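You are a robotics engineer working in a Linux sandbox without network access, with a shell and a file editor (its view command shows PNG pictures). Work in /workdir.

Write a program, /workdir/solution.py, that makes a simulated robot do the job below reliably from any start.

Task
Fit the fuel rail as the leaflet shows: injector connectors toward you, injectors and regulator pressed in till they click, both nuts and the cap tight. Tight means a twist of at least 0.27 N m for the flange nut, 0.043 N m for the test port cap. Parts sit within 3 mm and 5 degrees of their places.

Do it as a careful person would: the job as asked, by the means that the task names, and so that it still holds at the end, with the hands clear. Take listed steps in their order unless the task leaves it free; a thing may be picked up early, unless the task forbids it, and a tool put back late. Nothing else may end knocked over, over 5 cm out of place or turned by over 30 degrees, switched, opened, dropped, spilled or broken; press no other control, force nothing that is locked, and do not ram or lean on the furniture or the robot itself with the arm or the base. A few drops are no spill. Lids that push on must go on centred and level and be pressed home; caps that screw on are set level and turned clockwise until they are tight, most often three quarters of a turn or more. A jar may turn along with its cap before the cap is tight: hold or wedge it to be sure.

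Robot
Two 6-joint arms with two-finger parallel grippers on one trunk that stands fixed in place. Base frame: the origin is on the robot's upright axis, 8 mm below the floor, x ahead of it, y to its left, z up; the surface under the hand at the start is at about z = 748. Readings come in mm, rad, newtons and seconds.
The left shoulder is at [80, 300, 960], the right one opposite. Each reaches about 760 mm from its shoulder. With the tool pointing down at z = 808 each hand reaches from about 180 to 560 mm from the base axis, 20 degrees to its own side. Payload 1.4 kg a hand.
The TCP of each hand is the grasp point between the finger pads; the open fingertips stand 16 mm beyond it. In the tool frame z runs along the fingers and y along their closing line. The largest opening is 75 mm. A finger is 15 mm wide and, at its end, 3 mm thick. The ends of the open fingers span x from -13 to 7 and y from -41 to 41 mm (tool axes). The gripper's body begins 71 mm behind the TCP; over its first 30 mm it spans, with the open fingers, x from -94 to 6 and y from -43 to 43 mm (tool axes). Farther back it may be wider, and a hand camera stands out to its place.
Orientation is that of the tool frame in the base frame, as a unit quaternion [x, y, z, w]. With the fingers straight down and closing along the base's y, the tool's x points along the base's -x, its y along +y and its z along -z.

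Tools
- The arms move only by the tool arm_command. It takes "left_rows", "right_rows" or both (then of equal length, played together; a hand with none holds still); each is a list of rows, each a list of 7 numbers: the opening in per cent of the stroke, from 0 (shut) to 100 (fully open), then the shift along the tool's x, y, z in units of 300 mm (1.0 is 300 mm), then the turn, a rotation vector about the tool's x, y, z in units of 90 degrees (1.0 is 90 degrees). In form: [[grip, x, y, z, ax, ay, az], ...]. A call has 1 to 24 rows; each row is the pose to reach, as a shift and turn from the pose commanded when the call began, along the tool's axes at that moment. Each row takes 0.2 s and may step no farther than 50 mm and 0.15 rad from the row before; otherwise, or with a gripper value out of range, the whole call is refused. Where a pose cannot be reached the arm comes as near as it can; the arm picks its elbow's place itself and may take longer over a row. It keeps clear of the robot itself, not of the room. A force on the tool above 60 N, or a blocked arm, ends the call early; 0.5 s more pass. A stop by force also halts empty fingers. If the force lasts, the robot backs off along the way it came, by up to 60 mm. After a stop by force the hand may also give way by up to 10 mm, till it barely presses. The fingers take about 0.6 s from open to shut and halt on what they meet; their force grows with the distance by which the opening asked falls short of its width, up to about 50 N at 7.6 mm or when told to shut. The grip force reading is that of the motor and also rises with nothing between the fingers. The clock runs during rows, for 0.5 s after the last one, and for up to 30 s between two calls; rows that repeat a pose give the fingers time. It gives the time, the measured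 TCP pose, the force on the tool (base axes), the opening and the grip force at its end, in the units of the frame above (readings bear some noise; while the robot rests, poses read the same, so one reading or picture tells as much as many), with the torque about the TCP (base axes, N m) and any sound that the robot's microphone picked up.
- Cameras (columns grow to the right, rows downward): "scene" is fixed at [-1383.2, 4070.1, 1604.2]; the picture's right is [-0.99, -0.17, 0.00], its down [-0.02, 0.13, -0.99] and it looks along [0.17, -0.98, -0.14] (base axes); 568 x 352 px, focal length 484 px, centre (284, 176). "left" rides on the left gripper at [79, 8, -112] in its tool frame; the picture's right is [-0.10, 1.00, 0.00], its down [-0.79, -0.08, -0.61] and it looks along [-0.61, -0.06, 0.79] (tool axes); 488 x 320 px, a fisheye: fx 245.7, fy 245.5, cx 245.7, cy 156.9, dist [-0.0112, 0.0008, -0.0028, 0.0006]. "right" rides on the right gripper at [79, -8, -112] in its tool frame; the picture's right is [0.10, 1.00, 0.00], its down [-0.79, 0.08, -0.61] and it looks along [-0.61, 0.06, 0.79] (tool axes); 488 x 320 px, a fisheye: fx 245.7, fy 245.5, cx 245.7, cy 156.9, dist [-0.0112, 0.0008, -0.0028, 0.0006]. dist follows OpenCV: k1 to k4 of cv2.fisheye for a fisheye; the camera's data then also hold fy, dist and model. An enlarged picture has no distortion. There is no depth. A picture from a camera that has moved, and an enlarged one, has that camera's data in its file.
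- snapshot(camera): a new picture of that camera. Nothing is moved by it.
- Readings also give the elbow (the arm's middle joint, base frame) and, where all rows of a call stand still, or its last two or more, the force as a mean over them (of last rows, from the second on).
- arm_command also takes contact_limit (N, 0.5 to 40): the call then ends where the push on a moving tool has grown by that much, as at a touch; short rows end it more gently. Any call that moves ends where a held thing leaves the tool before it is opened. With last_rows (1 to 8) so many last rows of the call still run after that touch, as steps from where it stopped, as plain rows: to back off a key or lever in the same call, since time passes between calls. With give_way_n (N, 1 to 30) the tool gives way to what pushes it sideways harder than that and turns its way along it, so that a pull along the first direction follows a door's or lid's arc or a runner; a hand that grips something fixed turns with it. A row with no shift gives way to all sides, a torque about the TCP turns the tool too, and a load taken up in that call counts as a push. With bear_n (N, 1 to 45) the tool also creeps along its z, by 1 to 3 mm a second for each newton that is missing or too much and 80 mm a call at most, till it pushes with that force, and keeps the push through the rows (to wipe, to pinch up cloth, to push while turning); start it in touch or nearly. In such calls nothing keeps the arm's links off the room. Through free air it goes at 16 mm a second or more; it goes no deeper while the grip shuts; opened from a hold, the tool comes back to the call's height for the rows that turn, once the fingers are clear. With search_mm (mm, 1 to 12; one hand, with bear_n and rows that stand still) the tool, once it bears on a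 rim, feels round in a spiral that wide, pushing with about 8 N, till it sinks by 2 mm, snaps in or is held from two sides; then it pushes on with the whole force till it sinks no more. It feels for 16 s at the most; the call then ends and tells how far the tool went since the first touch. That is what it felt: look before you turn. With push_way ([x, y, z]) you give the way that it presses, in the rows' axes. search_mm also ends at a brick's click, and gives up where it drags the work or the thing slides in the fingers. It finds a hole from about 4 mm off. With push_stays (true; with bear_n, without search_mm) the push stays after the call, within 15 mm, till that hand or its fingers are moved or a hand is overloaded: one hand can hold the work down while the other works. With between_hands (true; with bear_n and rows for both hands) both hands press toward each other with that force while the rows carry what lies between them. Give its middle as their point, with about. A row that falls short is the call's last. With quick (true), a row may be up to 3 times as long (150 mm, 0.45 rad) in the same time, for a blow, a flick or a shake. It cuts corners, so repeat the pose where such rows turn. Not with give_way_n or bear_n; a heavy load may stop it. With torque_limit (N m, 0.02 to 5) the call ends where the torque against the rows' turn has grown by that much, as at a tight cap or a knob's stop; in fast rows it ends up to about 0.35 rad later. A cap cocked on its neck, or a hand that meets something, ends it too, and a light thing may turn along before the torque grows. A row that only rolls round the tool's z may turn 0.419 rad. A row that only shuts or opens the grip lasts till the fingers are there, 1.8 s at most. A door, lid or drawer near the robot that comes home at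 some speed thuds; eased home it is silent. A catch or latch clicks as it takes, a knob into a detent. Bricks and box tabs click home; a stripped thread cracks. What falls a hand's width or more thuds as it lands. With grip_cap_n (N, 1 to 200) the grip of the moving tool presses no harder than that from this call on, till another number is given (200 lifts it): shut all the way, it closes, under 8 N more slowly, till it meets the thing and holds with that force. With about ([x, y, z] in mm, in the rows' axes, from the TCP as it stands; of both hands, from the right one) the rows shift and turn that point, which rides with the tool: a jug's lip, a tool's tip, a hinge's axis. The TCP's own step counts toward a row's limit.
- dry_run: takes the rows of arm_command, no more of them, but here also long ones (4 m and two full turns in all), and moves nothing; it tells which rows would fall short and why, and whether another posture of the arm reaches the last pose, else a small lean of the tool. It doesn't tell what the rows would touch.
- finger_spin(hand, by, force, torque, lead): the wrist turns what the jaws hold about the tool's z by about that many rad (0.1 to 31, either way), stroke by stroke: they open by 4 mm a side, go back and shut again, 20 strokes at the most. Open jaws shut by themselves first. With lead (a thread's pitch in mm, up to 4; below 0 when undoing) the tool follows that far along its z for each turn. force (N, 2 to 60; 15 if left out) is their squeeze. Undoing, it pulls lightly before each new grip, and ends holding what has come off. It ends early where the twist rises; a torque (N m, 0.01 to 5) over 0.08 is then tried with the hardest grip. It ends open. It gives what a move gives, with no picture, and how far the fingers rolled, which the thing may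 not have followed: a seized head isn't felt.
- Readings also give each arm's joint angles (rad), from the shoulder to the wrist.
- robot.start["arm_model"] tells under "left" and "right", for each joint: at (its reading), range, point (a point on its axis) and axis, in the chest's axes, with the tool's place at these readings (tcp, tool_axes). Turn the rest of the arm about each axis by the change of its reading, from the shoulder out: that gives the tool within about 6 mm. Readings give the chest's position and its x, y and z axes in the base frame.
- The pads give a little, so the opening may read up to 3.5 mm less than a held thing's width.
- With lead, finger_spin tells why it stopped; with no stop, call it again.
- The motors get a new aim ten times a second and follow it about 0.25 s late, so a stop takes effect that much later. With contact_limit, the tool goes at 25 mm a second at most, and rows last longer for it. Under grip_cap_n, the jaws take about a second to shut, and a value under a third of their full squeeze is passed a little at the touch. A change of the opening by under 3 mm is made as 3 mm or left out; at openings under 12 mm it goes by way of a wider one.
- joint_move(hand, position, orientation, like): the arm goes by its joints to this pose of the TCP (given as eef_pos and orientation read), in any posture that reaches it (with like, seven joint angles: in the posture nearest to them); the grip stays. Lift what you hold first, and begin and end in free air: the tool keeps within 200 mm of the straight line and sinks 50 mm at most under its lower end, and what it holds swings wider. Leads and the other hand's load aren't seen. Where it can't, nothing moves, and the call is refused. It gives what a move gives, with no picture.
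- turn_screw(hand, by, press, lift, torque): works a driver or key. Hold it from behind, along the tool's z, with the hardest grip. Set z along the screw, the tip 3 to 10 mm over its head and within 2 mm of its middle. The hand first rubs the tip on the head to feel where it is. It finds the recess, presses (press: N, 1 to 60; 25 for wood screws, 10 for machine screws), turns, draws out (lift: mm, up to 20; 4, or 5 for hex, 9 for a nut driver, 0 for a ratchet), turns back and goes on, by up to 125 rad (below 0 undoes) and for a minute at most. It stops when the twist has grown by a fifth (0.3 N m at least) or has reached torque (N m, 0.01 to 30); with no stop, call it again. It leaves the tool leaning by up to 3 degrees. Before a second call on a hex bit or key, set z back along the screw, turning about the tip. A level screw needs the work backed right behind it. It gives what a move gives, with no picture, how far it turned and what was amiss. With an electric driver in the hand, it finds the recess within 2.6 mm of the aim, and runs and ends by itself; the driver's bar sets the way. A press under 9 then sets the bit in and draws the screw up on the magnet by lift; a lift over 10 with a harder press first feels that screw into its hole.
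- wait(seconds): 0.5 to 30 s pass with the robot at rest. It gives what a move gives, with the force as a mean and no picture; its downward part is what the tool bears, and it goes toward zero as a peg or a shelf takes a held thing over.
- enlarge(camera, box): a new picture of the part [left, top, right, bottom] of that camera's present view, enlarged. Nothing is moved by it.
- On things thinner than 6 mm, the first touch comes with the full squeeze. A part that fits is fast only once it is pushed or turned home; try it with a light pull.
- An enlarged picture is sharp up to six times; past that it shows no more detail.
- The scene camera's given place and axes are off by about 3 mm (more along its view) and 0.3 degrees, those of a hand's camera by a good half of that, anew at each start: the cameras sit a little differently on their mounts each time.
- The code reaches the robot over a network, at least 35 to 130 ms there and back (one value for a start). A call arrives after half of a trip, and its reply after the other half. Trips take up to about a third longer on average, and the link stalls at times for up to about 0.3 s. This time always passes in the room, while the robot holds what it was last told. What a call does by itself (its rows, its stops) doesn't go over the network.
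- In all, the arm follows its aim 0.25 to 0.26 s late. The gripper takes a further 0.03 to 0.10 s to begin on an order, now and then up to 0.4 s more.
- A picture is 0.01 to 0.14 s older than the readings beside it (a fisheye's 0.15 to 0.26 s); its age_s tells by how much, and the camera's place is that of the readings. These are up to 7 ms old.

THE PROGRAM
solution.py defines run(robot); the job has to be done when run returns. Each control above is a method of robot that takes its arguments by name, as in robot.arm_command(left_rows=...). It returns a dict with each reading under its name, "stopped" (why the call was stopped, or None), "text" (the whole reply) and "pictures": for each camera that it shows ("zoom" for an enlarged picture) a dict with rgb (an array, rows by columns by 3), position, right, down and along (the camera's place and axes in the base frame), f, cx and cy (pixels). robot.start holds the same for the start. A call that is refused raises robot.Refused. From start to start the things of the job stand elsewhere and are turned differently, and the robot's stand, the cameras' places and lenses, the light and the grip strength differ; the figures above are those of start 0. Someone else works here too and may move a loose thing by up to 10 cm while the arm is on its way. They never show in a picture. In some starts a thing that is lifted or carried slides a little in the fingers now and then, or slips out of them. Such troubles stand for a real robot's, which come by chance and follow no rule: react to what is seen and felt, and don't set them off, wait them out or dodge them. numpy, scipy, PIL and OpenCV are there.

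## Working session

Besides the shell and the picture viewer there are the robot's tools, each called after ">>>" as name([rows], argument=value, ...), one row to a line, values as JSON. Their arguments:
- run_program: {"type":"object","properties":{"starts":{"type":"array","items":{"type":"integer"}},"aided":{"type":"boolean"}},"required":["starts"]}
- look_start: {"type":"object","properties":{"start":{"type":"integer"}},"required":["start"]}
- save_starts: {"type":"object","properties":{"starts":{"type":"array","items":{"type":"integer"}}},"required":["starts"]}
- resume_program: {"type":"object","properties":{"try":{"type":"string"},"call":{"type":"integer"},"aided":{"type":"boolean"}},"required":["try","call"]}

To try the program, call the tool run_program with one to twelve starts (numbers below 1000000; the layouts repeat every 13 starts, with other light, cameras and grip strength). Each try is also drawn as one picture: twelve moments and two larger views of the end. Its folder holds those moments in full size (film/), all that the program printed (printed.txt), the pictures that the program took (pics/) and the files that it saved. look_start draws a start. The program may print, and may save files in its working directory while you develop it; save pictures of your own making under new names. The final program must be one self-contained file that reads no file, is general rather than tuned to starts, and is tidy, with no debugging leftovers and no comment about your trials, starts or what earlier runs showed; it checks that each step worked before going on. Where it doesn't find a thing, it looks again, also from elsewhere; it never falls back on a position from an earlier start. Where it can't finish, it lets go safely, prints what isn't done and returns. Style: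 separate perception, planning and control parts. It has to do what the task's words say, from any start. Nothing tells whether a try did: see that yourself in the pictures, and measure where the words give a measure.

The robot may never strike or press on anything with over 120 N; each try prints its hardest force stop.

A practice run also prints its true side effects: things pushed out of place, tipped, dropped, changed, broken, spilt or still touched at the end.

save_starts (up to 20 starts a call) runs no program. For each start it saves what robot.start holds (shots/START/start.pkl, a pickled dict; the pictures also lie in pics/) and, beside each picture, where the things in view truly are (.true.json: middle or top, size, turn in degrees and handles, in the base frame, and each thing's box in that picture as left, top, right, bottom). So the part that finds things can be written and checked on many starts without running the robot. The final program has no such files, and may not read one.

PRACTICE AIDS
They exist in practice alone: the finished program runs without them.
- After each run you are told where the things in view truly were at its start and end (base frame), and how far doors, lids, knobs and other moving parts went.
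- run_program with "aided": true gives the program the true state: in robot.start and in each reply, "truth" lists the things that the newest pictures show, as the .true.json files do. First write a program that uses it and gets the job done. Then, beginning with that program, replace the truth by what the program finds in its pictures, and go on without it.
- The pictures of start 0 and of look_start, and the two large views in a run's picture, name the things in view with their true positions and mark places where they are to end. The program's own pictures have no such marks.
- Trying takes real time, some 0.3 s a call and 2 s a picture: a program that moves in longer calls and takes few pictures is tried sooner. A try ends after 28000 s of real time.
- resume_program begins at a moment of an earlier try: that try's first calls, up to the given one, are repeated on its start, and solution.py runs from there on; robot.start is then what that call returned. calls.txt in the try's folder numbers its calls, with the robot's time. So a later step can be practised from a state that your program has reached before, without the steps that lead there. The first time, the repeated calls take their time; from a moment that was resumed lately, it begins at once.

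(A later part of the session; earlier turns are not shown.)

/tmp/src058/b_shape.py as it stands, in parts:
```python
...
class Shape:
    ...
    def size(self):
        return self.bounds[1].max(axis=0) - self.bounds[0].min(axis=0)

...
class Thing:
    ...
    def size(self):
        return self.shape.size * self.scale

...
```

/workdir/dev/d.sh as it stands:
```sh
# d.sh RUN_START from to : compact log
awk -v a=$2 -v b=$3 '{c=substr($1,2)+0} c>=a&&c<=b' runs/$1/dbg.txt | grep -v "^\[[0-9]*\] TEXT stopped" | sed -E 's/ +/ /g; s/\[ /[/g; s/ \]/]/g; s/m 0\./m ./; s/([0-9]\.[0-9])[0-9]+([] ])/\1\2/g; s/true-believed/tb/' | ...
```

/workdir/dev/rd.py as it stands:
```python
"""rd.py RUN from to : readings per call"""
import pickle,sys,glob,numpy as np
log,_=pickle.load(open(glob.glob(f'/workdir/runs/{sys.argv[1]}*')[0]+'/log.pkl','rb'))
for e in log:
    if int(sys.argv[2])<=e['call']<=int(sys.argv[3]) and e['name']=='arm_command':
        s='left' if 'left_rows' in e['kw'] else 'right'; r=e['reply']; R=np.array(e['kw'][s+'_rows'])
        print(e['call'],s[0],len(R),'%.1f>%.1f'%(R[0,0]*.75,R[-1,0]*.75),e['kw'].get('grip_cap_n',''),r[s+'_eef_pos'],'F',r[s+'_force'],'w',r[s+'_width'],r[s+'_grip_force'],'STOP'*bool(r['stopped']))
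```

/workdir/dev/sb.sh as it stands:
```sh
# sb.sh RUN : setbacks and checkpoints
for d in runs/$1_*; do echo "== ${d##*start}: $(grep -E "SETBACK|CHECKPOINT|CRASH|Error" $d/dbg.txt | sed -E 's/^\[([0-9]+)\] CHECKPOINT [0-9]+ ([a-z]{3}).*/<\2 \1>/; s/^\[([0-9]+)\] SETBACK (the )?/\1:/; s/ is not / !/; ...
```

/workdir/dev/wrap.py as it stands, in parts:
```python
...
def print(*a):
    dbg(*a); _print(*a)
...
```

>>> run_program(starts=[87,88,89,90,91,92,93,94,95,96,97,98], aided=true)

```text
start 87: the simulator could not run this start; take another

start 88: the program ran to its end; ended at 2833 s after 910 calls; force stops 0; side effects: none; picture: runs/058_start88/film.png
truly, at the start (base frame, mm): injector seal middle [372.0, 353.0, 765.0], turned -92.0 degrees; injector seal middle [436.0, 351.0, 765.0], turned -92.0 degrees; injector seal middle [500.0, 350.0, 765.0], turned -92.0 degrees; injector seal middle [564.0, 348.0, 765.0], turned -92.0 degrees; fuel rail middle [378.0, -21.0, 756.0], turned -89.0 degrees; rail spacer middle [372.0, -288.0, 766.0], turned -85.0 degrees; rail spacer middle [436.0, -282.0, 766.0], turned -85.0 degrees; green injector middle [431.0, 66.0, 748.0], turned -179.0 degrees; green injector middle [646.0, 144.0, 745.0], turned 15.0 degrees; green injector middle [291.0, 251.0, 742.0], turned 154.0 degrees; green injector middle [507.0, 195.0, 744.0], turned 63.0 degrees; flange nut middle [379.0, -356.0, 757.0], turned -85.0 degrees; flange nut middle [442.0, -350.0, 757.0], turned -85.0 degrees; pressure regulator middle [444.0, -74.0, 759.0], turned 90.0 degrees; test port cap middle [512.0, -344.0, 761.0], turned -85.0 degrees; injector block middle [467.0, 313.0, 745.0], turned -92.0 degrees
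truly, at the end (base frame, mm): injector seal middle [505.0, -165.0, 807.0], turned -89.0 degrees; injector seal middle [499.0, 108.0, 807.0], turned -179.0 degrees; injector seal middle [503.0, -74.0, 807.0], turned -89.0 degrees; injector seal middle [501.0, 17.0, 807.0], turned -102.0 degrees; fuel rail middle [378.0, -21.0, 756.0], turned -89.0 degrees; rail spacer middle [372.0, -288.0, 766.0], turned -85.0 degrees; rail spacer middle [436.0, -282.0, 766.0], turned -85.0 degrees; green injector middle [490.0, 108.0, 833.0], turned -91.0 degrees; green injector middle [492.0, 16.0, 833.0], turned -87.0 degrees; green injector middle [178.0, 14.0, 57.0], turned -14.0 degrees; green injector middle [494.0, -74.0, 833.0], turned -87.0 degrees; flange nut middle [379.0, -356.0, 757.0], turned -85.0 degrees; flange nut middle [442.0, -350.0, 757.0], turned -85.0 degrees; pressure regulator middle [444.0, -74.0, 759.0], turned 90.0 degrees; test port cap middle [512.0, -344.0, 761.0], turned -85.0 degrees; nut driver middle [526.0, -487.0, 809.0], turned -92.0 degrees
UNDONE ['1 injector', '2 spacer', '1 rail', '2 nut', '1 cap', '1 regulator']

start 89: the simulator could not run this start; take another

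start 90: the program ran to its end; ended at 3157 s after 1169 calls; force stops 0; side effects: none; picture: runs/058_start90/film.png
truly, at the start (base frame, mm): injector seal middle [374.0, 297.0, 768.0], turned -85.0 degrees; injector seal middle [436.0, 303.0, 768.0], turned -85.0 degrees; injector seal middle [499.0, 309.0, 768.0], turned -85.0 degrees; injector seal middle [561.0, 314.0, 768.0], turned -85.0 degrees; fuel rail middle [405.0, -17.0, 759.0], turned -85.0 degrees; rail spacer middle [424.0, -285.0, 769.0], turned -85.0 degrees; rail spacer middle [487.0, -279.0, 769.0], turned -85.0 degrees; green injector middle [319.0, 29.0, 745.0], turned 159.0 degrees; green injector middle [623.0, 377.0, 745.0], turned -114.0 degrees; green injector middle [504.0, 366.0, 745.0], turned -92.0 degrees; green injector middle [423.0, 400.0, 745.0], turned -22.0 degrees; flange nut middle [430.0, -352.0, 760.0], turned -85.0 degrees; flange nut middle [493.0, -346.0, 760.0], turned -85.0 degrees; pressure regulator middle [599.0, -193.0, 762.0], turned -109.0 degrees; test port cap middle [561.0, -340.0, 764.0], turned -85.0 degrees; injector block middle [471.0, 269.0, 749.0], turned -85.0 degrees
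truly, at the end (base frame, mm): injector seal middle [519.0, 116.0, 809.0], turned 125.0 degrees; injector seal middle [542.0, -149.0, 809.0], turned -142.0 degrees; injector seal middle [535.0, -61.0, 809.0], turned -130.0 degrees; injector seal middle [526.0, 28.0, 809.0], turned -115.0 degrees; fuel rail middle [552.0, -3.0, 883.0], turned -85.0 degrees; green injector middle [510.0, 116.0, 834.0], turned -88.0 degrees; green injector middle [518.0, 27.0, 834.0], turned -83.0 degrees; green injector middle [526.0, -62.0, 834.0], turned -82.0 degrees; green injector middle [534.0, -150.0, 834.0], turned -85.0 degrees; flange nut middle [566.0, 76.0, 882.0], turned -104.0 degrees; flange nut middle [582.0, -101.0, 882.0], turned -100.0 degrees; pressure regulator middle [545.0, -173.0, 921.0], turned 150.0 degrees; test port cap middle [517.0, 140.0, 906.0], turned 118.0 degrees; nut driver middle [520.0, -462.0, 811.0], turned -105.0 degrees; nut driver stand middle [520.0, -462.0, 752.0], turned -105.0 degrees; injector block middle [471.0, 269.0, 749.0], turned -85.0 degrees
UNDONE []

start 91: the program ran to its end; ended at 4294 s after 1496 calls; force stops 0; side effects: none; picture: runs/058_start91/film.png
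truly, at the start (base frame, mm): injector seal middle [384.0, 270.0, 783.0], turned -88.0 degrees; injector seal middle [448.0, 273.0, 783.0], turned -88.0 degrees; injector seal middle [512.0, 275.0, 783.0], turned -88.0 degrees; injector seal middle [576.0, 277.0, 783.0], turned -88.0 degrees; fuel rail middle [411.0, -49.0, 773.0], turned -85.0 degrees; rail spacer middle [414.0, -302.0, 783.0], turned -87.0 degrees; rail spacer middle [478.0, -300.0, 783.0], turned -87.0 degrees; green injector middle [504.0, 384.0, 759.0], turned 48.0 degrees; green injector middle [663.0, 382.0, 759.0], turned 117.0 degrees; green injector middle [684.0, 211.0, 759.0], turned -58.0 degrees; flange nut middle [417.0, -371.0, 774.0], turned -87.0 degrees; flange nut middle [481.0, -368.0, 774.0], turned -87.0 degrees; pressure regulator middle [384.0, -466.0, 768.0], turned 94.0 degrees; test port cap middle [550.0, -365.0, 778.0], turned -87.0 degrees; injector block middle [482.0, 236.0, 763.0], turned -88.0 degrees; rail parts block middle [511.0, -332.0, 763.0], turned -87.0 degrees
truly, at the end (base frame, mm): injector seal middle [530.0, -188.0, 824.0], turned -162.0 degrees; injector seal middle [521.0, 84.0, 824.0], turned -134.0 degrees; injector seal middle [527.0, -98.0, 824.0], turned -118.0 degrees; injector seal middle [524.0, -7.0, 824.0], turned -133.0 degrees; fuel rail middle [547.0, -40.0, 900.0], turned -88.0 degrees; rail spacer middle [574.0, -141.0, 876.0], turned -163.0 degrees; green injector middle [521.0, -188.0, 850.0], turned -90.0 degrees; green injector middle [511.0, 84.0, 850.0], turned -86.0 degrees; green injector middle [518.0, -98.0, 850.0], turned -87.0 degrees; green injector middle [514.0, -7.0, 850.0], turned -86.0 degrees; flange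 nut middle [573.0, -141.0, 899.0], turned 100.0 degrees; flange nut middle [566.0, 40.0, 899.0], turned 112.0 degrees; pressure regulator middle [531.0, -213.0, 939.0], turned 143.0 degrees; test port cap middle [519.0, 107.0, 923.0], turned 104.0 degrees; nut driver middle [555.0, -497.0, 826.0], turned -66.0 degrees; rail parts block middle [512.0, -332.0, 763.0], turned -88.0 degrees
UNDONE []

start 92: the program ran to its end; ended at 6093 s after 2406 calls; force stops 0; side effects: none; picture: runs/058_start92/film.png
truly, at the start (base frame, mm): injector seal middle [285.0, 106.0, 771.0], turned -85.0 degrees; injector seal middle [347.0, 111.0, 771.0], turned -85.0 degrees; injector seal middle [408.0, 117.0, 771.0], turned -85.0 degrees; injector seal middle [469.0, 122.0, 771.0], turned -85.0 degrees; fuel rail middle [313.0, -208.0, 762.0], turned -79.0 degrees; rail spacer middle [261.0, -496.0, 772.0], turned -88.0 degrees; rail spacer middle [322.0, -494.0, 772.0], turned -88.0 degrees; green injector middle [448.0, -65.0, 757.0], turned 136.0 degrees; green injector middle [249.0, 157.0, 749.0], turned -62.0 degrees; green injector middle [554.0, -199.0, 754.0], turned 13.0 degrees; green injector middle [527.0, 130.0, 749.0], turned 170.0 degrees; flange nut middle [263.0, -562.0, 763.0], turned -88.0 degrees; flange nut middle [325.0, -560.0, 763.0], turned -88.0 degrees; pressure regulator middle [562.0, -412.0, 757.0], turned -42.0 degrees; test port cap middle [391.0, -557.0, 767.0], turned -88.0 degrees; injector block middle [380.0, 78.0, 752.0], turned -85.0 degrees
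truly, at the end (base frame, mm): injector seal middle [419.0, -209.0, 811.0], turned -136.0 degrees; injector seal middle [422.0, -122.0, 811.0], turned -107.0 degrees; fuel rail middle [438.0, -243.0, 883.0], turned -92.0 degrees; rail spacer middle [457.0, -342.0, 861.0], turned -77.0 degrees; rail spacer middle [463.0, -168.0, 861.0], turned 14.0 degrees; green injector middle [410.0, -209.0, 836.0], turned -91.0 degrees; green injector middle [406.0, -296.0, 836.0], turned -91.0 degrees; green injector middle [403.0, -383.0, 836.0], turned -90.0 degrees; green injector middle [413.0, -122.0, 836.0], turned -91.0 degrees; flange nut middle [456.0, -342.0, 882.0], turned 98.0 degrees; flange nut middle [463.0, -167.0, 882.0], turned 91.0 degrees; pressure regulator middle [562.0, -412.0, 757.0], turned -42.0 degrees; test port cap middle [421.0, -137.0, 901.0], turned 72.0 degrees; rail parts block middle [354.0, -526.0, 753.0], turned -88.0 degrees; nut driver middle [442.0, -549.0, 772.0], turned 147.0 degrees; nut driver stand middle [434.0, -723.0, 756.0], turned -73.0 degrees
UNDONE ['1 cap', '1 regulator']

start 93: the program ran to its end; ended at 3093 s after 1128 calls; force stops 0; side effects: none; picture: runs/058_start93/film.png
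truly, at the start (base frame, mm): injector seal middle [534.0, 359.0, 763.0], turned -77.0 degrees; injector seal middle [589.0, 372.0, 763.0], turned -77.0 degrees; injector seal middle [643.0, 384.0, 763.0], turned -77.0 degrees; injector seal middle [698.0, 396.0, 763.0], turned -77.0 degrees; fuel rail middle [373.0, 100.0, 755.0], turned -91.0 degrees; rail spacer middle [360.0, -251.0, 764.0], turned -93.0 degrees; rail spacer middle [416.0, -254.0, 764.0], turned -93.0 degrees; green injector middle [466.0, 377.0, 743.0], turned 167.0 degrees; green injector middle [578.0, 92.0, 776.0], turned 178.0 degrees; flange nut middle [357.0, -311.0, 756.0], turned -93.0 degrees; flange nut middle [413.0, -314.0, 756.0], turned -93.0 degrees; pressure regulator middle [495.0, -159.0, 758.0], turned 164.0 degrees; test port cap middle [473.0, -317.0, 760.0], turned -93.0 degrees; rail parts block middle [442.0, -286.0, 747.0], turned -93.0 degrees; nut driver middle [417.0, -436.0, 802.0], turned -93.0 degrees
truly, at the end (base frame, mm): injector seal middle [501.0, -111.0, 800.0], turned -50.0 degrees; injector seal middle [521.0, 127.0, 800.0], turned -94.0 degrees; injector seal middle [514.0, 47.0, 800.0], turned -79.0 degrees; injector seal middle [507.0, -32.0, 800.0], turned -81.0 degrees; fuel rail middle [531.0, 16.0, 866.0], turned -95.0 degrees; rail spacer middle [556.0, 83.0, 846.0], turned -109.0 degrees; green injector middle [493.0, -111.0, 823.0], turned -95.0 degrees; green injector middle [513.0, 127.0, 823.0], turned -93.0 degrees; green injector middle [506.0, 47.0, 823.0], turned -93.0 degrees; green injector middle [500.0, -31.0, 823.0], turned -95.0 degrees; flange nut middle [543.0, -75.0, 865.0], turned 30.0 degrees; flange nut middle [557.0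, 83.0, 865.0], turned -2.0 degrees; pressure regulator middle [499.0, -133.0, 900.0], turned -65.0 degrees; test port cap middle [523.0, 147.0, 887.0], turned -165.0 degrees; nut driver middle [417.0, -436.0, 802.0], turned -93.0 degrees; nut driver stand middle [417.0, -436.0, 749.0], turned -93.0 degrees
UNDONE []

start 94: the simulator could not run this start; take another

start 95: the simulator could not run this start; take another

start 96: the program ran to its end; ended at 3868 s after 1384 calls; force stops 0; side effects: none; picture: runs/058_start96/film.png
truly, at the start (base frame, mm): injector seal middle [417.0, 251.0, 761.0], turned -79.0 degrees; injector seal middle [472.0, 262.0, 761.0], turned -79.0 degrees; injector seal middle [527.0, 272.0, 761.0], turned -79.0 degrees; injector seal middle [582.0, 283.0, 761.0], turned -79.0 degrees; fuel rail middle [459.0, -45.0, 753.0], turned 91.0 degrees; rail spacer middle [502.0, -302.0, 762.0], turned -92.0 degrees; rail spacer middle [558.0, -304.0, 762.0], turned -92.0 degrees; green injector middle [376.0, -54.0, 741.0], turned -61.0 degrees; green injector middle [699.0, 284.0, 741.0], turned 1.0 degrees; green injector middle [446.0, 343.0, 741.0], turned -47.0 degrees; flange nut middle [499.0, -361.0, 754.0], turned -92.0 degrees; flange nut middle [555.0, -364.0, 754.0], turned -92.0 degrees; pressure regulator middle [617.0, -257.0, 748.0], turned -104.0 degrees; test port cap middle [616.0, -366.0, 758.0], turned -92.0 degrees; nut driver middle [513.0, -484.0, 800.0], turned -79.0 degrees; nut driver stand middle [513.0, -484.0, 747.0], turned -79.0 degrees
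truly, at the end (base frame, mm): injector seal middle [569.0, -154.0, 798.0], turned -117.0 degrees; injector seal middle [560.0, 83.0, 798.0], turned -86.0 degrees; injector seal middle [566.0, -75.0, 798.0], turned -91.0 degrees; injector seal middle [563.0, 4.0, 798.0], turned -57.0 degrees; fuel rail middle [584.0, -25.0, 864.0], turned -88.0 degrees; rail spacer middle [606.0, -114.0, 843.0], turned -90.0 degrees; rail spacer middle [600.0, 45.0, 843.0], turned -71.0 degrees; green injector middle [561.0, -155.0, 820.0], turned -90.0 degrees; green injector middle [555.0, 3.0, 820.0], turned -86.0 degrees; green injector middle [552.0, 83.0, 820.0], turned -87.0 degrees; green injector middle [558.0, -76.0, 820.0], turned -87.0 degrees; flange nut middle [607.0, -114.0, 863.0], turned -19.0 degrees; flange nut middle [600.0, 45.0, 863.0], turned -32.0 degrees; pressure regulator middle [570.0, -176.0, 898.0], turned 127.0 degrees; test port cap middle [559.0, 103.0, 884.0], turned 77.0 degrees; nut driver middle [513.0, -484.0, 800.0], turned -80.0 degrees
UNDONE []

start 97: the program ran to its end; ended at 3995 s after 1417 calls; force stops 0; side effects: none; picture: runs/058_start97/film.png
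truly, at the start (base frame, mm): injector seal middle [431.0, 266.0, 778.0], turned -93.0 degrees; injector seal middle [488.0, 263.0, 778.0], turned -93.0 degrees; fuel rail middle [352.0, -77.0, 769.0], turned -94.0 degrees; rail spacer middle [445.0, -305.0, 778.0], turned -100.0 degrees; rail spacer middle [502.0, -315.0, 778.0], turned -100.0 degrees; green injector middle [454.0, 41.0, 758.0], turned -151.0 degrees; green injector middle [506.0, 120.0, 765.0], turned 82.0 degrees; green injector middle [523.0, 345.0, 757.0], turned 74.0 degrees; flange nut middle [435.0, -365.0, 770.0], turned -100.0 degrees; flange nut middle [491.0, -375.0, 770.0], turned -100.0 degrees; pressure regulator middle [657.0, -152.0, 764.0], turned 37.0 degrees; test port cap middle [552.0, -385.0, 774.0], turned -100.0 degrees; injector block middle [514.0, 228.0, 760.0], turned -93.0 degrees; rail parts block middle [524.0, -350.0, 761.0], turned -100.0 degrees
truly, at the end (base frame, mm): injector seal middle [514.0, -186.0, 815.0], turned -139.0 degrees; injector seal middle [520.0, -105.0, 815.0], turned -139.0 degrees; injector seal middle [531.0, 56.0, 815.0], turned -138.0 degrees; injector seal middle [525.0, -25.0, 815.0], turned -152.0 degrees; fuel rail middle [543.0, -56.0, 882.0], turned -94.0 degrees; rail spacer middle [557.0, -148.0, 861.0], turned -124.0 degrees; rail spacer middle [568.0, 13.0, 861.0], turned -94.0 degrees; green injector middle [518.0, -24.0, 838.0], turned -94.0 degrees; green injector middle [512.0, -105.0, 838.0], turned -93.0 degrees; green injector middle [523.0, 56.0, 838.0], turned -92.0 degrees; green injector middle [506.0, -185.0, 838.0], turned -93.0 degrees; flange nut middle [568.0, 13.0, 881.0], turned 148.0 degrees; flange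 nut middle [556.0, -148.0, 881.0], turned 49.0 degrees; pressure regulator middle [512.0, -207.0, 917.0], turned -18.0 degrees; test port cap middle [532.0, 77.0, 903.0], turned 99.0 degrees; nut driver middle [466.0, -515.0, 817.0], turned -130.0 degrees
UNDONE []

start 98: the program ran to its end; ended at 3658 s after 1295 calls; force stops 0; side effects: none; picture: runs/058_start98/film.png
truly, at the start (base frame, mm): injector seal middle [378.0, 291.0, 772.0], turned -85.0 degrees; injector seal middle [437.0, 296.0, 772.0], turned -85.0 degrees; injector seal middle [496.0, 302.0, 772.0], turned -85.0 degrees; injector seal middle [555.0, 307.0, 772.0], turned -85.0 degrees; fuel rail middle [414.0, -12.0, 763.0], turned -80.0 degrees; rail spacer middle [407.0, -294.0, 772.0], turned -82.0 degrees; rail spacer middle [466.0, -285.0, 772.0], turned -82.0 degrees; green injector middle [520.0, 185.0, 750.0], turned 90.0 degrees; green injector middle [491.0, 364.0, 750.0], turned -149.0 degrees; green injector middle [381.0, 384.0, 750.0], turned 115.0 degrees; flange nut middle [416.0, -356.0, 764.0], turned -82.0 degrees; flange nut middle [475.0, -348.0, 764.0], turned -82.0 degrees; pressure regulator middle [679.0, -117.0, 758.0], turned 39.0 degrees; test port cap middle [538.0, -339.0, 768.0], turned -82.0 degrees; injector block middle [469.0, 265.0, 754.0], turned -85.0 degrees; rail parts block middle [500.0, -312.0, 754.0], turned -82.0 degrees
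truly, at the end (base frame, mm): injector seal middle [542.0, -146.0, 810.0], turned -101.0 degrees; injector seal middle [520.0, 105.0, 810.0], turned -100.0 degrees; injector seal middle [535.0, -63.0, 810.0], turned -67.0 degrees; injector seal middle [527.0, 21.0, 810.0], turned -65.0 degrees; fuel rail middle [551.0, -9.0, 880.0], turned -85.0 degrees; green injector middle [511.0, 103.0, 834.0], turned -83.0 degrees; green injector middle [519.0, 20.0, 834.0], turned -82.0 degrees; green injector middle [527.0, -64.0, 834.0], turned -84.0 degrees; green injector middle [534.0, -147.0, 834.0], turned -85.0 degrees; flange nut middle [565.0, 66.0, 879.0], turned 146.0 degrees; flange nut middle [580.0, -101.0, 879.0], turned -179.0 degrees; pressure regulator middle [544.0, -169.0, 916.0], turned -140.0 degrees; test port cap middle [518.0, 126.0, 902.0], turned -119.0 degrees; nut driver middle [547.0, -473.0, 812.0], turned -89.0 degrees; rail parts block middle [500.0, -312.0, 754.0], turned -82.0 degrees; injector block middle [469.0, 265.0, 754.0], turned -85.0 degrees
UNDONE []
```

```bash
cd /workdir; ls -d runs/058*; for n in 87 89 94 95; do ls runs/058_start$n 2>/dev/null | head -5; done; bash dev/sb.sh 058 | cut -c1-1300; free -g | head -2
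```

```text
runs/058_start87
runs/058_start88
runs/058_start89
runs/058_start90
runs/058_start91
runs/058_start92
runs/058_start93
runs/058_start94
runs/058_start95
runs/058_start96
runs/058_start97
runs/058_start98
dbg.txt
pics
printed.txt
solution.py
dbg.txt
pics
printed.txt
solution.py
dbg.txt
pics
printed.txt
solution.py
state_131.pkl
dbg.txt
pics
printed.txt
solution.py
== 87: 
== 88: <sur 133>;<lai 134>;<sea 293>;303:fingers meet something beside injector;320:injector is no longer between fingers;541:injector !between fingers;<inj 905>;
== 89: 
== 90: <sur 135>;<lai 136>;<sea 314>;<inj 576>;<spa 626>;<rai 661>;<nut 1038>;<cap 1133>;<reg 1165>;
== 91: <sur 167>;170:injector !where it was;175:noway injector;<lai 465>;<sea 612>;741:fingers meet something beside injector;<inj 862>;<spa 911>;<rai 945>;964:right stop stopped in row 5 (right han;<nut 1350>;<cap 1446>;1455:regulator !between fingers;<reg 1492>;
== 92: <sur 132>;144:injector !inhand;<lai 152>;<sea 309>;<inj 568>;<spa 618>;<rai 650>;<nut 974>;1013:cap does not catch its thread;1025:cap !on its thread;1053:noway cap;1069:right stop out of reach;1335:cap cannot be pushed;1337:cap cannot be pushed;1339:cap cannot be pushed;1381:driver does not go in;1423:driver does not go in;1466:driver does not go in;1508:driver does not go in;1547:noway cap;1564:cap cannot be pushed;1566:cap cannot be pushed;1568:cap cannot be pushed;1570:cap cannot be pushed;1581:noway cap;1594:cap cannot be pushed;1596:cap cannot be pushed;1598:cap cannot be pushed;1600:cap cannot be pushed;1643:noway cap;1666:cap cannot be pushed;1668:cap cannot be pushed;1670:cap cannot be pushed;1672:cap cannot be pushed;1715:driver does not go in;1759:driver does not go in;1802:driver does not go in;1843:noway cap;1859:cap cannot be pushed;1861:cap cannot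 be pushed;1863:cap cannot be pushed;1865:cap cannot be pushed;1904:driver does not go in;1945:driver does not go in;1986:driver does not go in;2026:driver does not go in;2067:driver does not go in;2108:driver does not go in;2149:driver does not go in;2191:driver does not go in;2232:driver does not go in;2274:driver does not go in;2280:noway cap;2285:driver !where it was;2301:noway driver;2303:noway driver;2305:nowa
== 93: <sur 128>;138:left arm cannot reach there;159:injector !where it was;<lai 186>;194:left stop stopped in row 4 (left hand);319:left stop stopped in row 3 (left hand);<sea 342>;<inj 557>;<spa 605>;<rai 637>;<nut 974>;<cap 1075>;<reg 1124>;
== 94: <sur 131>;
== 95: 
== 96: <sur 134>;152:regulator !inhand;163:regulator !inhand;174:regulator !inhand;185:noway injector;261:injector cannot be pushed;263:injector cannot be pushed;265:injector cannot be pushed;267:injector cannot be pushed;<lai 302>;337:seal !where it was;<sea 480>;<inj 756>;<spa 801>;<rai 852>;950:nut !on its thread;<nut 1234>;<cap 1347>;<reg 1380>;
== 97: <sur 294>;<lai 312>;<sea 457>;<inj 692>;<spa 737>;<rai 770>;776:nut !between fingers;781:noway nut;<nut 1254>;<cap 1380>;<reg 1413>;
== 98: <sur 137>;160:regulator !where it was;170:regulator !where it was;180:regulator !where it was;<lai 236>;276:seal is no longer between fingers;<sea 379>;<inj 623>;<spa 672>;<rai 714>;747:nut does not catch its thread;749:left stop out of reach;751:left stop out of reach;<nut 1156>;<cap 1260>;<reg 1291>;
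               total        used        free      shared  buff/cache   available
Mem:               3           0           3           0           0           3
```

```bash
cd /workdir; for n in 87 89 94 95; do echo "== $n"; tail -n 2 runs/058_start$n/dbg.txt | cut -c1-200; cat runs/058_start$n/printed.txt | tail -3 | cut -c1-200; ls runs/058_start$n/pics | wc -l; ls -la --time-style=full-iso runs/058_start$n/ | awk '{print $7,$9}' | cut -c1-8,19- | tr '\n' ' '; done; echo; for n in 88 90 91 92 93 96 97 98; do ls -la --time-style=full-iso runs/058_start$n/{solution.py,log.pkl} | awk '{print $7}' | cut -c1-8 | tr '\n' ' '; echo -n "$n; "; done; dmesg 2>/dev/null | tail -5 | cut -c1-200
```

```text
== 87
[129] inspect injector [604.03 210.35 747.6 ] left merit 0.81 match 0.80 shown 1.00 677
[129] round [0.27 0.23 0.22 0.21 0.21 0.21 0.2  0.2  0.19]
122
  18:39:06 . 18:39:33 .. 18:45:58 .link 18:46:20 dbg.txt 18:45:58 pics 18:38:54 printed.txt 18:38:53 solution.py == 89
[128] missing ['injector'] 27
[131] patch [590.   625.   761.49] 42 120 42
126
  18:38:26 . 18:39:33 .. 18:46:52 .link 18:46:44 dbg.txt 18:46:44 pics 18:38:14 printed.txt 18:38:13 solution.py == 94
[131] CHECKPOINT 131 surveyed cpu 63
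[131] FETCH injector [ 88.01 181.35  16.74]
122
  18:46:19 . 18:39:33 .. 18:46:19 .link 18:46:24 dbg.txt 18:46:11 pics 18:38:53 printed.txt 18:38:52 solution.py 18:46:19 state_131.pkl == 95
[134] inspect injector [664.64 110.6  764.32] left merit 0.79 match 0.76 shown 1.00 350
[136] inspect injector [664.64 110.6  764.32] left merit 0.75 match 0.73 shown 1.00 712
124
  18:39:06 . 18:39:33 .. 18:46:22 .link 18:46:30 dbg.txt 18:46:22 pics 18:38:54 printed.txt 18:38:53 solution.py 
19:41:10 18:39:33 88; 19:50:58 18:38:14 90; 20:16:28 18:38:14 91; 20:55:00 18:39:32 92; 19:52:35 18:38:36 93; 20:11:32 18:38:58 96; 20:07:40 18:39:32 97; 20:02:43 18:38:13 98; 
```

```bash
cd /workdir; uptime; ls -la runs/058_start87/.link | head; python3 - <<'EOF'
from PIL import Image; import glob, collections
print(collections.Counter(Image.open(f).size[0]//100*100 for f in glob.glob('/workdir/runs/058_start94/pics/*.png')+glob.glob('/workdir/runs/058_start94/pics/*.jpg')))
EOF
bash dev/d.sh 058_start88 293 345 | grep -vE "see +(manifold)" | cut -c1-130 | head -40
```

```text
 21:04:20 up 13:58,  0 users,  load average: 0.01, 0.07, 0.13
total 1096
drwxr-xr-x 2 agent agent 12288 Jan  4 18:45 .
drwxr-xr-x 4 agent agent  4096 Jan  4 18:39 ..
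-rw-r--r-- 1 agent agent  5415 Jan  1  1970 answer0
-rw-r--r-- 1 agent agent  3958 Jan  1  1970 answer1
-rw-r--r-- 1 agent agent  2389 Jan  1  1970 answer10
-rw-r--r-- 1 agent agent  2473 Jan  1  1970 answer100
-rw-r--r-- 1 agent agent  3974 Jan  1  1970 answer101
-rw-r--r-- 1 agent agent  4134 Jan  1  1970 answer102
-rw-r--r-- 1 agent agent  2405 Jan  1  1970 answer103
Counter({400: 60, 500: 1})
[293] CHECKPOINT 293 seal cpu 205
[293] plan injector 7.0 Lw13@0,11(25/25>41/39)ly459,322 Lw40@-8,46(20/5>70/0)boss Lw22@0,37(29/0>29/0)
[297] see injector m .71 n 409 [-1.5 -1.6 -2.0] [-1.1 0.6 -0.5]
[298] room .3 0.0 [-1.7 -0.2 1.7]
[300] see injector m .70 n 425 [0.3 0.4 0.2] [-0.7 -0.2 -0.0]
[303] SETBACK the fingers meet something beside the injector
[307] see injector m .72 n 392 [2.7 0.0 0.2] [0.8 0.7 -0.1]
[308] snatch left 1.6 w22 20.0
[308] plan injector 5.5 Lw22@2,52(35/35>45/45)ly440,327 Lw40@-8,46(20/5>70/0)boss Lw22@0,37(29/0>29/0)
[310] see injector m .69 n 287 [0.9 1.3 -0.4] [-0.7 -1.8 0.4]
[311] room 1.7 0.3 [-0.3 -0.6 0.2]
[313] see injector m .71 n 262 [-0.2 -0.2 -0.8] [-0.3 0.0 0.0]
[316] at grip [-0.2 0.5 -0.5] [1.5 0.2 -0.1]
[318] gripped 22.4 22.3 [-0.0 -0.0 -0.9] [-9.2 1.3 3.7]
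[320] wider 0.2 0.27
[320] see held injector m .20 n 332 [-0. -0.4 -0.3] [-1.9 -2.7 0.9]
[320] in hand anew 0.62
[320] SETBACK the injector is no longer between the fingers
[321] plan injector 5.4 Lw22@2,52(35/32>45/45)ly440,327 Lw40@-8,46(20/5>70/0)boss Lw22@0,37(29/0>29/0)
[324] lowered [15.6 -1.1 7.8] [-3. -0.4 6.8]
[326] plan injector 2.5 Lw40@-8,45(29/0>59/0)boss Lw22@0,37(29/0>29/0)
[329] wider 0.2 0.81
[329] see injector m .81 n 472 [5.9 7.1 2.3] [0.2 2.4 19.3]
[329] room 2.2 0.1 [0. 0. -2.9]
[331] see injector m .76 n 458 [0.5 -0.4 0.1] [-0.3 0.2 0.2]
[332] at grip [-0.6 0.7 -0.5] [5.3 -2.2 -0.1]
[333] gripped 39.3 39.6 [-1.1 -0.2 -0.6] [7.5 -2.8 1.4]
[335] see held injector m .84 n 411 [-0.3 1. -0.1] [-0.2 2.3 0.0]
[342] at 6 [-0.5 -0.0 5.4] [0.1 0.1 -0.2] [-1.2 1.6 0.4]
[344] see held injector m .78 n 480 [0.2 0.2 -0.0] [-0.3 0.6 -0.2]
[344] sight [-1. -0.1 5.5] injector tb [1.4 -5.3 0.1] yaw -149 tilt 0
[345] at -3.5 [0.0 -0.0 -3.4] [-0.0 0.0 0.0] [-4.1 5.5 0.6]
```

```bash
cd /workdir; bash dev/d.sh 058_start88 515 548 | grep -vE "see +(manifold)" | cut -c1-150 | head -40; cat dev/tr.py; python3 dev/tr.py 058_start88 500 550 injector 300 0 | cut -c1-100 | uniq -f1 | head -20
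```

```text
[516] see injector m .66 n 413 [0.4 0.1 0.3] [0.0 0.6 0.2]
[516] RESULT 0.5 mm .6 deg injector tb [2.3 -4.2 1.0] yaw -91 tilt 0
[516] plan injector 3.7 Lw22@0,32(3/3>5/5)ly303,178 Rw22@0,29(30/5>59/0)
[519] see injector m .77 n 496 [1.7 0.8 -1.0] [0.1 0.8 -0.1]
[520] see seal block m .86 n 203 [-3.9 -0.5 0.6] [0.0 -0.0 0.0]
[520] room 4.5 0.4 [2.1 -0.2 1.0]
[522] see injector m .75 n 548 [-0.1 0.4 -0.6] [0.3 0.4 0.1]
[523] at grip [-0.1 -0.6 -0.1] [-0.7 1.1 1.2]
[524] gripped 21.6 22.3 [0.1 -0.0 0.2] [0.8 -0.9 2.4]
[526] see held injector m .77 n 470 [0.0 -0.0 -0.1] [-0.0 0.1 -0.1]
[530] lowered [-1.8 -0.2 -1.3] [-1.9 1.9 5.6]
[532] plan injector 2.4 Rw22@0,29(30/5>59/0)
[536] see injector m .77 n 451 [1.6 4.4 3.2] [-0.4 -2.2 -0.4]
[536] room 6.5 1.1 [-1.6 -4.4 -3.2]
[538] see injector m .75 n 452 [0.6 0.2 0.2] [-0.2 -0.2 -0.0]
[539] TEXT None ['heard: thud, thud, thud']
[540] at grip [0.3 0.7 -0.8] [-0.1 0.2 2.4]
[541] gripped 0.0 22.3 [-0.5 -0.5 -0.8] [-2.5 -4.4 1.2]
[541] SETBACK the injector is not between the fingers
[545] wider 0.2 0.34
[545] see injector m .26 n 414 [2.1 1.1 0.4] [-1.5 1.4 0.9]
[548] inspect injector [289.9 139.8 745.8] right merit 0.0 match 0.3 shown 0.9 278
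"""tr.py RUN from to name x y : truth of a thing per call"""
import pickle,sys,glob,numpy as np
log,_=pickle.load(open(glob.glob(f'/workdir/runs/{sys.argv[1]}*')[0]+'/log.pkl','rb')); p=np.array(sys.argv[5:7],float); last=None
for e in log:
    if int(sys.argv[2])<=e['call']<=int(sys.argv[3]):
        T=[t for t in e['reply'].get('truth') or [] if sys.argv[4] in t['name']]
        tx=e['reply'].get('text',''); snd=[l for l in tx.split('\n') if 'sound' in l or 'heard' in l]
        if T:
            t=min(T,key=lambda t:np.linalg.norm(np.array(t['centre'][:2])-p)); r={k:v for k,v in t.items() if k not in('name','box','size','boxes','handles')}
            if r!=last: print(e['call'],*r.values())
            last=r
        if snd: print(e['call'],snd[0][:80])
500 [492.0, 16.0, 833.0] -87.0 0 [793.0, 872.0]
505 [501.0, 17.0, 807.0] -102.0 0 [802.0, 812.0]
506 [492.0, 16.0, 833.0] -87.0 0 [793.0, 872.0]
511 heard: snap
516 [501.0, 17.0, 807.0] -102.0 0 [802.0, 812.0]
527 [250.0, 189.0, 782.0] -34.0 89 [770.0, 795.0]
528 [298.0, 135.0, 757.0] -31.0 90 [744.0, 770.0]
529 [297.0, 136.0, 748.0] -25.0 90 [735.0, 761.0]
530 [295.0, 136.0, 742.0] -25.0 90 [729.0, 756.0]
531 [295.0, 136.0, 742.0] -34.0 90 [729.0, 754.0]
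537 [296.0, 136.0, 742.0] -31.0 90 [729.0, 754.0]
539 [196.0, 4.0, 68.0] 139.0 102 [38.0, 98.0]
539 heard: thud, thud, thud
540 [177.0, 14.0, 57.0] -14.0 90 [44.0, 69.0]
```

```bash
cd /workdir; cat dev/ms.py | head -20; ls runs/058_start88/pics | grep -E "^0?5(2[6-9]|3|4[0-6])" | tr '\n' ' '; python3 dev/rd.py 058_start88 536 541 | cut -c1-200
```

```text
"""ms.py RUN cols scale [from to] : overlays of measure notes"""
exec(open('/workdir/dev/vt.py').read())
R=Run(sys.argv[1]); lo,hi=(int(sys.argv[4]),int(sys.argv[5])) if len(sys.argv)>5 else (0,10**9)
sel=[int(x) for x in sys.argv[4].split(',')] if len(sys.argv)==5 else None
ims=[];lab=[];sc=float(sys.argv[3])
for e in R.log:
    c=e['call']
    if e['name'] in('snapshot','enlarge') and lo<=c<=hi and (sel is None or c in sel):
        im=cv2.resize(R.rgb(c),None,fx=sc,fy=sc,interpolation=cv2.INTER_AREA)
        im=(255*(im/255.)**float(os.environ.get('G',.7))).astype(np.uint8); L=str(c)
        for n in R.tagged('measure'):
            if n['picture'].call==c and not os.environ.get('RAW'):
                L+=' %s %.2f'%(n['fit'].kind[:4],n['match'])
                for u,v in EdgeTrace(n['picture'],n['fit'],n['others'],7/sc).pixels: cv2.circle(im,(int(((u+.5)*sc-.5)*16),int(((v+.5)*sc-.5)*16)),12,(255,0,0) if n['fit'].kind!='manifold' else (0,80,255),-1,cv2.LINE_AA,4)
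        ims.append(im); lab.append(L)
sheet(ims,int(sys.argv[2]),1,lab,flip=True)
528_zoom.json 528_zoom.png 530_zoom.json 530_zoom.png 533_zoom.json 533_zoom.png 534_zoom.json 534_zoom.png 541_zoom.json 541_zoom.png 545_zoom.json 545_zoom.png 546_zoom.json 546_zoom.png 537 r 7 40.3>40.3  [278.9, 147.7, 779.7] F [-2.1, -4.5, 1.8] w 40.0 0.1 
539 r 7 40.3>40.3  [283.5, 156.0, 768.1] F [-2.7, -5.1, 1.8] w 40.0 0.1 
540 r 3 40.3>40.3  [283.1, 154.7, 767.3] F [-0.1, 0.2, 2.4] w 40.0 0.1 
541 r 4 32.3>0.0 200 [283.7, 155.5, 767.9] F [-1.7, -4.6, 2.0] w 0.0 45.0 
```

```bash
cd /workdir; RAW=1 python3 dev/ms.py 058_start88 3 0.6 536,538,545,548,549,551; python3 - <<'EOF'
import pickle
log,_=pickle.load(open('/workdir/runs/058_start88/log.pkl','rb'))
for e in log:
    if 533<=e['call']<=541: r=e['reply']; print(e['call'],e['name'],r.get('t'),r.get('right_eef_pos'),r.get('right_orientation'),r.get('right_force'),len(e['kw'].get('right_rows',[])))
EOF
```

```text
533 arm_command 1643.8 [307.4, -420.3, 1041.1] [0.222, 0.968, -0.024, 0.11] [-1.9, 1.8, -3.5] 0
534 arm_command 1647.5 [434.1, -97.0, 898.4] [-0.19, 0.96, 0.076, 0.193] [-1.4, -0.9, 1.5] 13
535 arm_command 1650.9 [275.2, 131.5, 794.9] [-0.438, 0.858, 0.177, 0.202] [-1.6, -3.6, 1.3] 13
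536 enlarge None None None None 0
537 arm_command 1653.7 [278.9, 147.7, 779.7] [-0.439, 0.855, 0.168, 0.219] [-2.1, -4.5, 1.8] 7
538 enlarge None None None None 0
539 arm_command 1656.6 [283.5, 156.0, 768.1] [-0.439, 0.855, 0.163, 0.223] [-2.7, -5.1, 1.8] 7
540 arm_command 1658.0 [283.1, 154.7, 767.3] [-0.439, 0.856, 0.163, 0.221] [-0.1, 0.2, 2.4] 3
541 arm_command 1659.8 [283.7, 155.5, 767.9] [-0.439, 0.855, 0.162, 0.222] [-1.7, -4.6, 2.0] 4
```

View /workdir/pics/a.png

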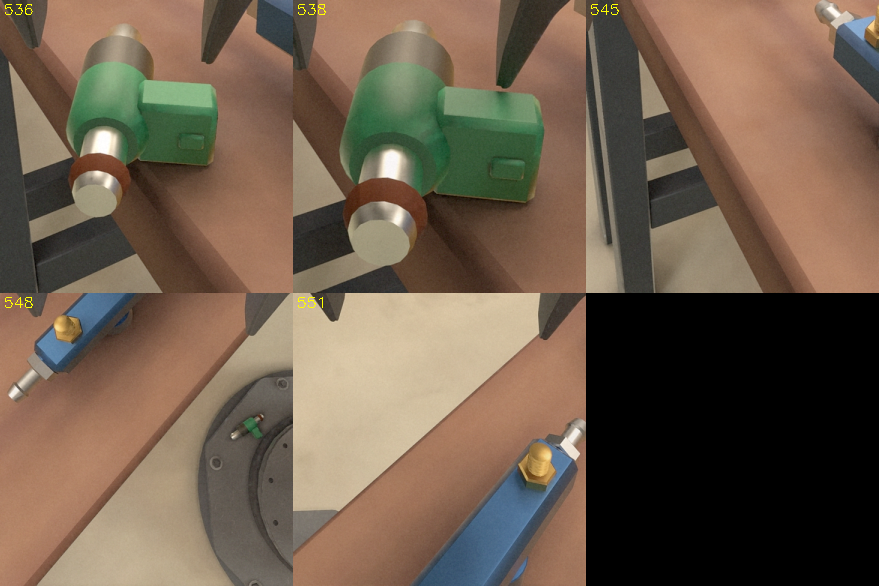

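```bash
cd /workdir; bash dev/d.sh 058_start92 974 1030 | grep -vE "see +(manifold|rail)" | cut -c1-130 | head -40; python3 dev/tr.py 058_start92 990 1030 "port cap" 410 -100 | cut -c1-100 | uniq -f1 | head -30
```

```text
[974] CHECKPOINT 974 nut cpu 562
[974] plan cap 1.0 R(9/0>9/0)
[976] see cap m .81 n 166 [-8.8 0.7 0.0] [-0.0 -0.0 0.]
[976] room 7.5 0.9 [0. 0. -0.0]
[978] see cap m .83 n 172 [-0.6 -0.6 -0.1] [-0.0 -0.0 0.0]
[979] at grip [-0.7 0.1 0.7] [-3.9 4. 1.4]
[981] gripped 13.2 13.8 [0.0 0.2 -0.4] [0. 0.3 0.1]
[983] see held cap m .82 n 93 [0.2 -0.0 0.2] [-0.0 -0.1 -0.0]
[990] at 6 [-0.0 -0.3 5.4] [0.0 -0.0 0.2] [-1.2 -0.1 1.4]
[992] see held cap m .70 n 132 [0.1 0.2 -0.3] [0.2 -0.1 -0.0]
[992] sight [0.4 -0.2 4.9] cap tb [-0.7 0.7 -1.2] yaw -32 tilt 1
[993] at -3.5 [0.2 0.1 -5.3] [-0.1 -0.0 0.1] [-4.6 -3.7 -2.8]
[999] pulled [0.1 0.6 3.3] [-4.8 -2.6 -14.2]
[1005] pulled [0.1 0.3 1.8] [-5.2 -2.5 -12.]
[1011] pulled [0.2 0.4 3.0] [-2.9 -1.6 -13.]
[1013] SETBACK the cap does not catch its thread
[1014] crank right 119.9 9.999999999999975
[1017] see held cap m .76 n 80 [-0.0 -0.1 -2.4] [0.0 0. 0.1]
[1021] stroke h 17.8 T 0.0 13.2 [-0.3 -0.0 1.2] cap tb [-0.3 -5.5 12.4] yaw -76 tilt 0
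[1023] wider 0.3 0.33
[1023] see held cap m .33 n 170 [0. -0.0 -0.1] [-0. 0. 6.6]
[1025] SETBACK the cap is not on its thread
[1029] wider 0.3 0.36
[1029] see cap m .35 n 75 [-0.2 -4.2 0.6] [0.0 -0.2 -0.]
990 [422.0, -99.0, 919.0] -32.0 1 [911.0, 928.0]
993 [422.0, -99.0, 909.0] -32.0 0 [900.0, 917.0]
996 [422.0, -99.0, 909.0] -33.0 0 [900.0, 917.0]
997 [422.0, -99.0, 908.0] -100.0 0 [900.0, 917.0]
998 [422.0, -99.0, 908.0] -153.0 0 [900.0, 917.0]
1000 [422.0, -99.0, 909.0] -88.0 0 [900.0, 917.0]
1001 [422.0, -99.0, 909.0] -34.0 0 [900.0, 917.0]
1003 [422.0, -99.0, 908.0] -98.0 0 [900.0, 917.0]
1004 [422.0, -99.0, 908.0] -154.0 0 [900.0, 917.0]
1005 [422.0, -99.0, 908.0] -153.0 0 [900.0, 917.0]
1006 [422.0, -99.0, 909.0] -87.0 0 [900.0, 917.0]
1007 [423.0, -99.0, 909.0] -33.0 0 [900.0, 917.0]
1009 [422.0, -99.0, 908.0] -99.0 0 [900.0, 917.0]
1010 [422.0, -99.0, 908.0] -155.0 0 [900.0, 917.0]
1011 [422.0, -99.0, 908.0] -154.0 0 [900.0, 917.0]
1012 [422.0, -99.0, 909.0] -87.0 0 [900.0, 917.0]
1013 [423.0, -99.0, 909.0] -33.0 0 [900.0, 917.0]
1014 [421.0, -100.0, 931.0] -33.0 0 [923.0, 939.0]
1015 [421.0, -104.0, 923.0] 44.0 1 [915.0, 931.0]
1018 [423.0, -105.0, 921.0] 44.0 1 [913.0, 929.0]
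1019 [423.0, -105.0, 922.0] 44.0 1 [914.0, 930.0]
1021 [422.0, -105.0, 919.0] -76.0 0 [911.0, 928.0]
1022 [421.0, -137.0, 901.0] 72.0 180 [893.0, 909.0]
```

```bash
cd /workdir; for d in runs/058_*; do bash dev/d.sh ${d#runs/} 0 9999 | grep pulled | sed -E 's/\[[0-9]*\] pulled \[[^ ]* [^ ]* ([^]]*)\] \[[^ ]* [^ ]* ([^]]*)\]/\1\/\2/' | tr '\n' ' '; echo -n "| "; done; echo; bash dev/d.sh 058_start96 938 965 | grep -vE "see +(manifold|rail)" | cut -c1-130; python3 dev/rd.py 058_start96 946 953 | cut -c1-150;  bash dev/d.sh 058_start98 722 760 | grep -vE "see +(manifold|rail)" | cut -c1-190; python3 dev/tr.py 058_start98 728 760 "flange" 575 -20 | cut -c1-100 | uniq -f1 | head -30
```

```text
| | | 6.1/0.6 5.7/-6. 5.9/-8.5 | 6.0/-11.7 6.0/-8. | 2.9/-15.3 5.0/-19.2 6.0/-19. 3.3/-14.2 1.8/-12. 3.0/-13. | 5.5/-7.4 6.2/-10.5 5.3/-10. | | | 5.6/-7.4 6.5/-2.5 -1.5/-1. 4.7/-8.1 | 4.9/-2.8 4.9/-11.2 5.9/-1.1 | -1.5/-2.9 -0.9/-2.9 -0.5/-2.1 5.0/-7.3 5.8/-10. 6.3/-7.4 | 
[939] stroke h 4.0 T 0.1 15.7 [0.6 0.3 1.0] nut tb [-1.2 -2.8 4.4] yaw -91 tilt 0
[942] wider 0.3 0.67
[942] see nut m .78 n 86 [0. -0. -0.6] [0. 0. 26.3]
[945] stroke h 3.1 T 0.1 12.0 [2.6 0.5 2.1] nut tb [-1.2 -2.8 4.4] yaw -163 tilt 0
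[948] wider 0.3 0.45
[950] SETBACK the nut is not on its thread
[954] wider 0.6 0.83
[954] see nut m .83 n 202 [3.9 1.1 0.7] [0.6 -0.8 -18.5]
[956] crank left 97.5 50.0
[960] see nut m .75 n 152 [0.0 -0.1 0.1] [0. -0. -18.8]
946 l 19 25.2>25.2  [597.8, 42.4, 881.5] F [-7.2, 5.6, -1.4] w 24.9 0.0 
949 l 3 25.2>25.2  [598.6, 45.5, 880.2] F [-6.5, 5.1, -0.6] w 24.9 0.1 
950 l 3 0.0>0.0 8 [600.7, 47.2, 881.7] F [4.4, -2.0, 2.2] w 0.0 41.5 
951 l 3 12.0>12.0  [600.2, 46.5, 881.2] F [6.4, -5.6, 0.4] w 12.0 0.4 
952 l 10 12.0>12.0  [570.2, 32.0, 904.7] F [5.9, -4.1, 0.2] w 12.0 0.0 
953 l 6 12.0>75.0  [541.0, 20.3, 950.0] F [2.4, -2.4, -2.0] w 75.0 0.1 
[722] at grip [-1.2 0.3 -0.2] [2.5 -1.8 -2.2]
[723] gripped 11.8 12.9 [-1.2 -1.0 -1.7] [0.4 -0.1 -0.8]
[725] see held nut m .83 n 174 [0. 0.3 1.1] [-0.6 -0.3 -0.1]
[731] at 6 [-0.2 -0.1 4.7] [-0.0 0.2 0.1] [-8.3 -4.4 -0.6]
[733] see held nut m .74 n 261 [-0.4 -0.8 0.1] [-0.5 -0.0 0.2]
[733] sight [-1.0 -0.9 5.0] nut tb [-0.5 7.7 0.2] yaw -85 tilt 1
[734] at -3.5 [-0.0 0.1 -3.7] [-0.2 -0. 0.1] [-1.1 -0.1 1.3]
[738] pulled [-1.4 -0.8 -1.5] [-2.1 -0.2 -2.9]
[742] pulled [-2.6 0.7 -0.9] [-2.1 -1.5 -2.9]
[746] pulled [-2.4 0.2 -0.5] [-2.6 -1.8 -2.1]
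[747] SETBACK the nut does not catch its thread
[748] crank left 112.5 45.0
[749] TEXT None ['left hand out of reach, approached as far as the arm can: row 14 (row 14: the arm would meet the other arm; short by 23.0 mm and 0.0
[749] SETBACK the left arm was stopped: out of reach
[750] crank left 112.5 45.0
[751] TEXT None ['left hand out of reach, approached as far as the arm can: row 1 (row 1: the arm would meet the other arm; short by 13.0 mm and 0.0 r
[751] SETBACK the left arm was stopped: out of reach
[752] TEXT None ['right hand out of reach, approached as far as the arm can: row 3 (row 3: the arm would meet the other arm; short by 3.0 mm and 0.0 r
[760] see nut m .82 n 213 [-0.4 -0.1 -5.6] [-0.4 0.7 0.3]
[760] plan nut 2.7 R(0/0>0/0)up368,0 L(35/0>35/0)
728 [561.0, 64.0, 904.0] -85.0 1 [900.0, 908.0]
731 [563.0, 65.0, 895.0] -85.0 1 [891.0, 900.0]
734 [565.0, 66.0, 886.0] -85.0 0 [882.0, 890.0]
737 [564.0, 66.0, 886.0] -85.0 0 [882.0, 890.0]
738 [566.0, 67.0, 895.0] -85.0 1 [891.0, 899.0]
739 [564.0, 66.0, 892.0] -85.0 0 [888.0, 897.0]
740 [565.0, 66.0, 886.0] -85.0 0 [882.0, 890.0]
742 [566.0, 67.0, 893.0] -85.0 0 [889.0, 897.0]
743 [566.0, 67.0, 891.0] -85.0 0 [887.0, 896.0]
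744 [565.0, 66.0, 886.0] -85.0 0 [882.0, 890.0]
746 [566.0, 67.0, 892.0] -85.0 0 [888.0, 897.0]
747 [564.0, 66.0, 888.0] -85.0 0 [884.0, 892.0]
748 [565.0, 67.0, 910.0] -85.0 0 [906.0, 914.0]
749 [568.0, 58.0, 907.0] -86.0 1 [903.0, 911.0]
750 [568.0, 49.0, 915.0] -88.0 3 [911.0, 920.0]
752 [571.0, 54.0, 932.0] -88.0 3 [928.0, 937.0]
753 [570.0, 55.0, 932.0] -88.0 3 [927.0, 936.0]
754 [464.0, -31.0, 932.0] -148.0 28 [923.0, 942.0]
755 [376.0, -172.0, 765.0] 156.0 1 [760.0, 769.0]
756 [383.0, -174.0, 751.0] 155.0 1 [747.0, 755.0]
757 [384.0, -173.0, 744.0] 155.0 0 [740.0, 748.0]
```

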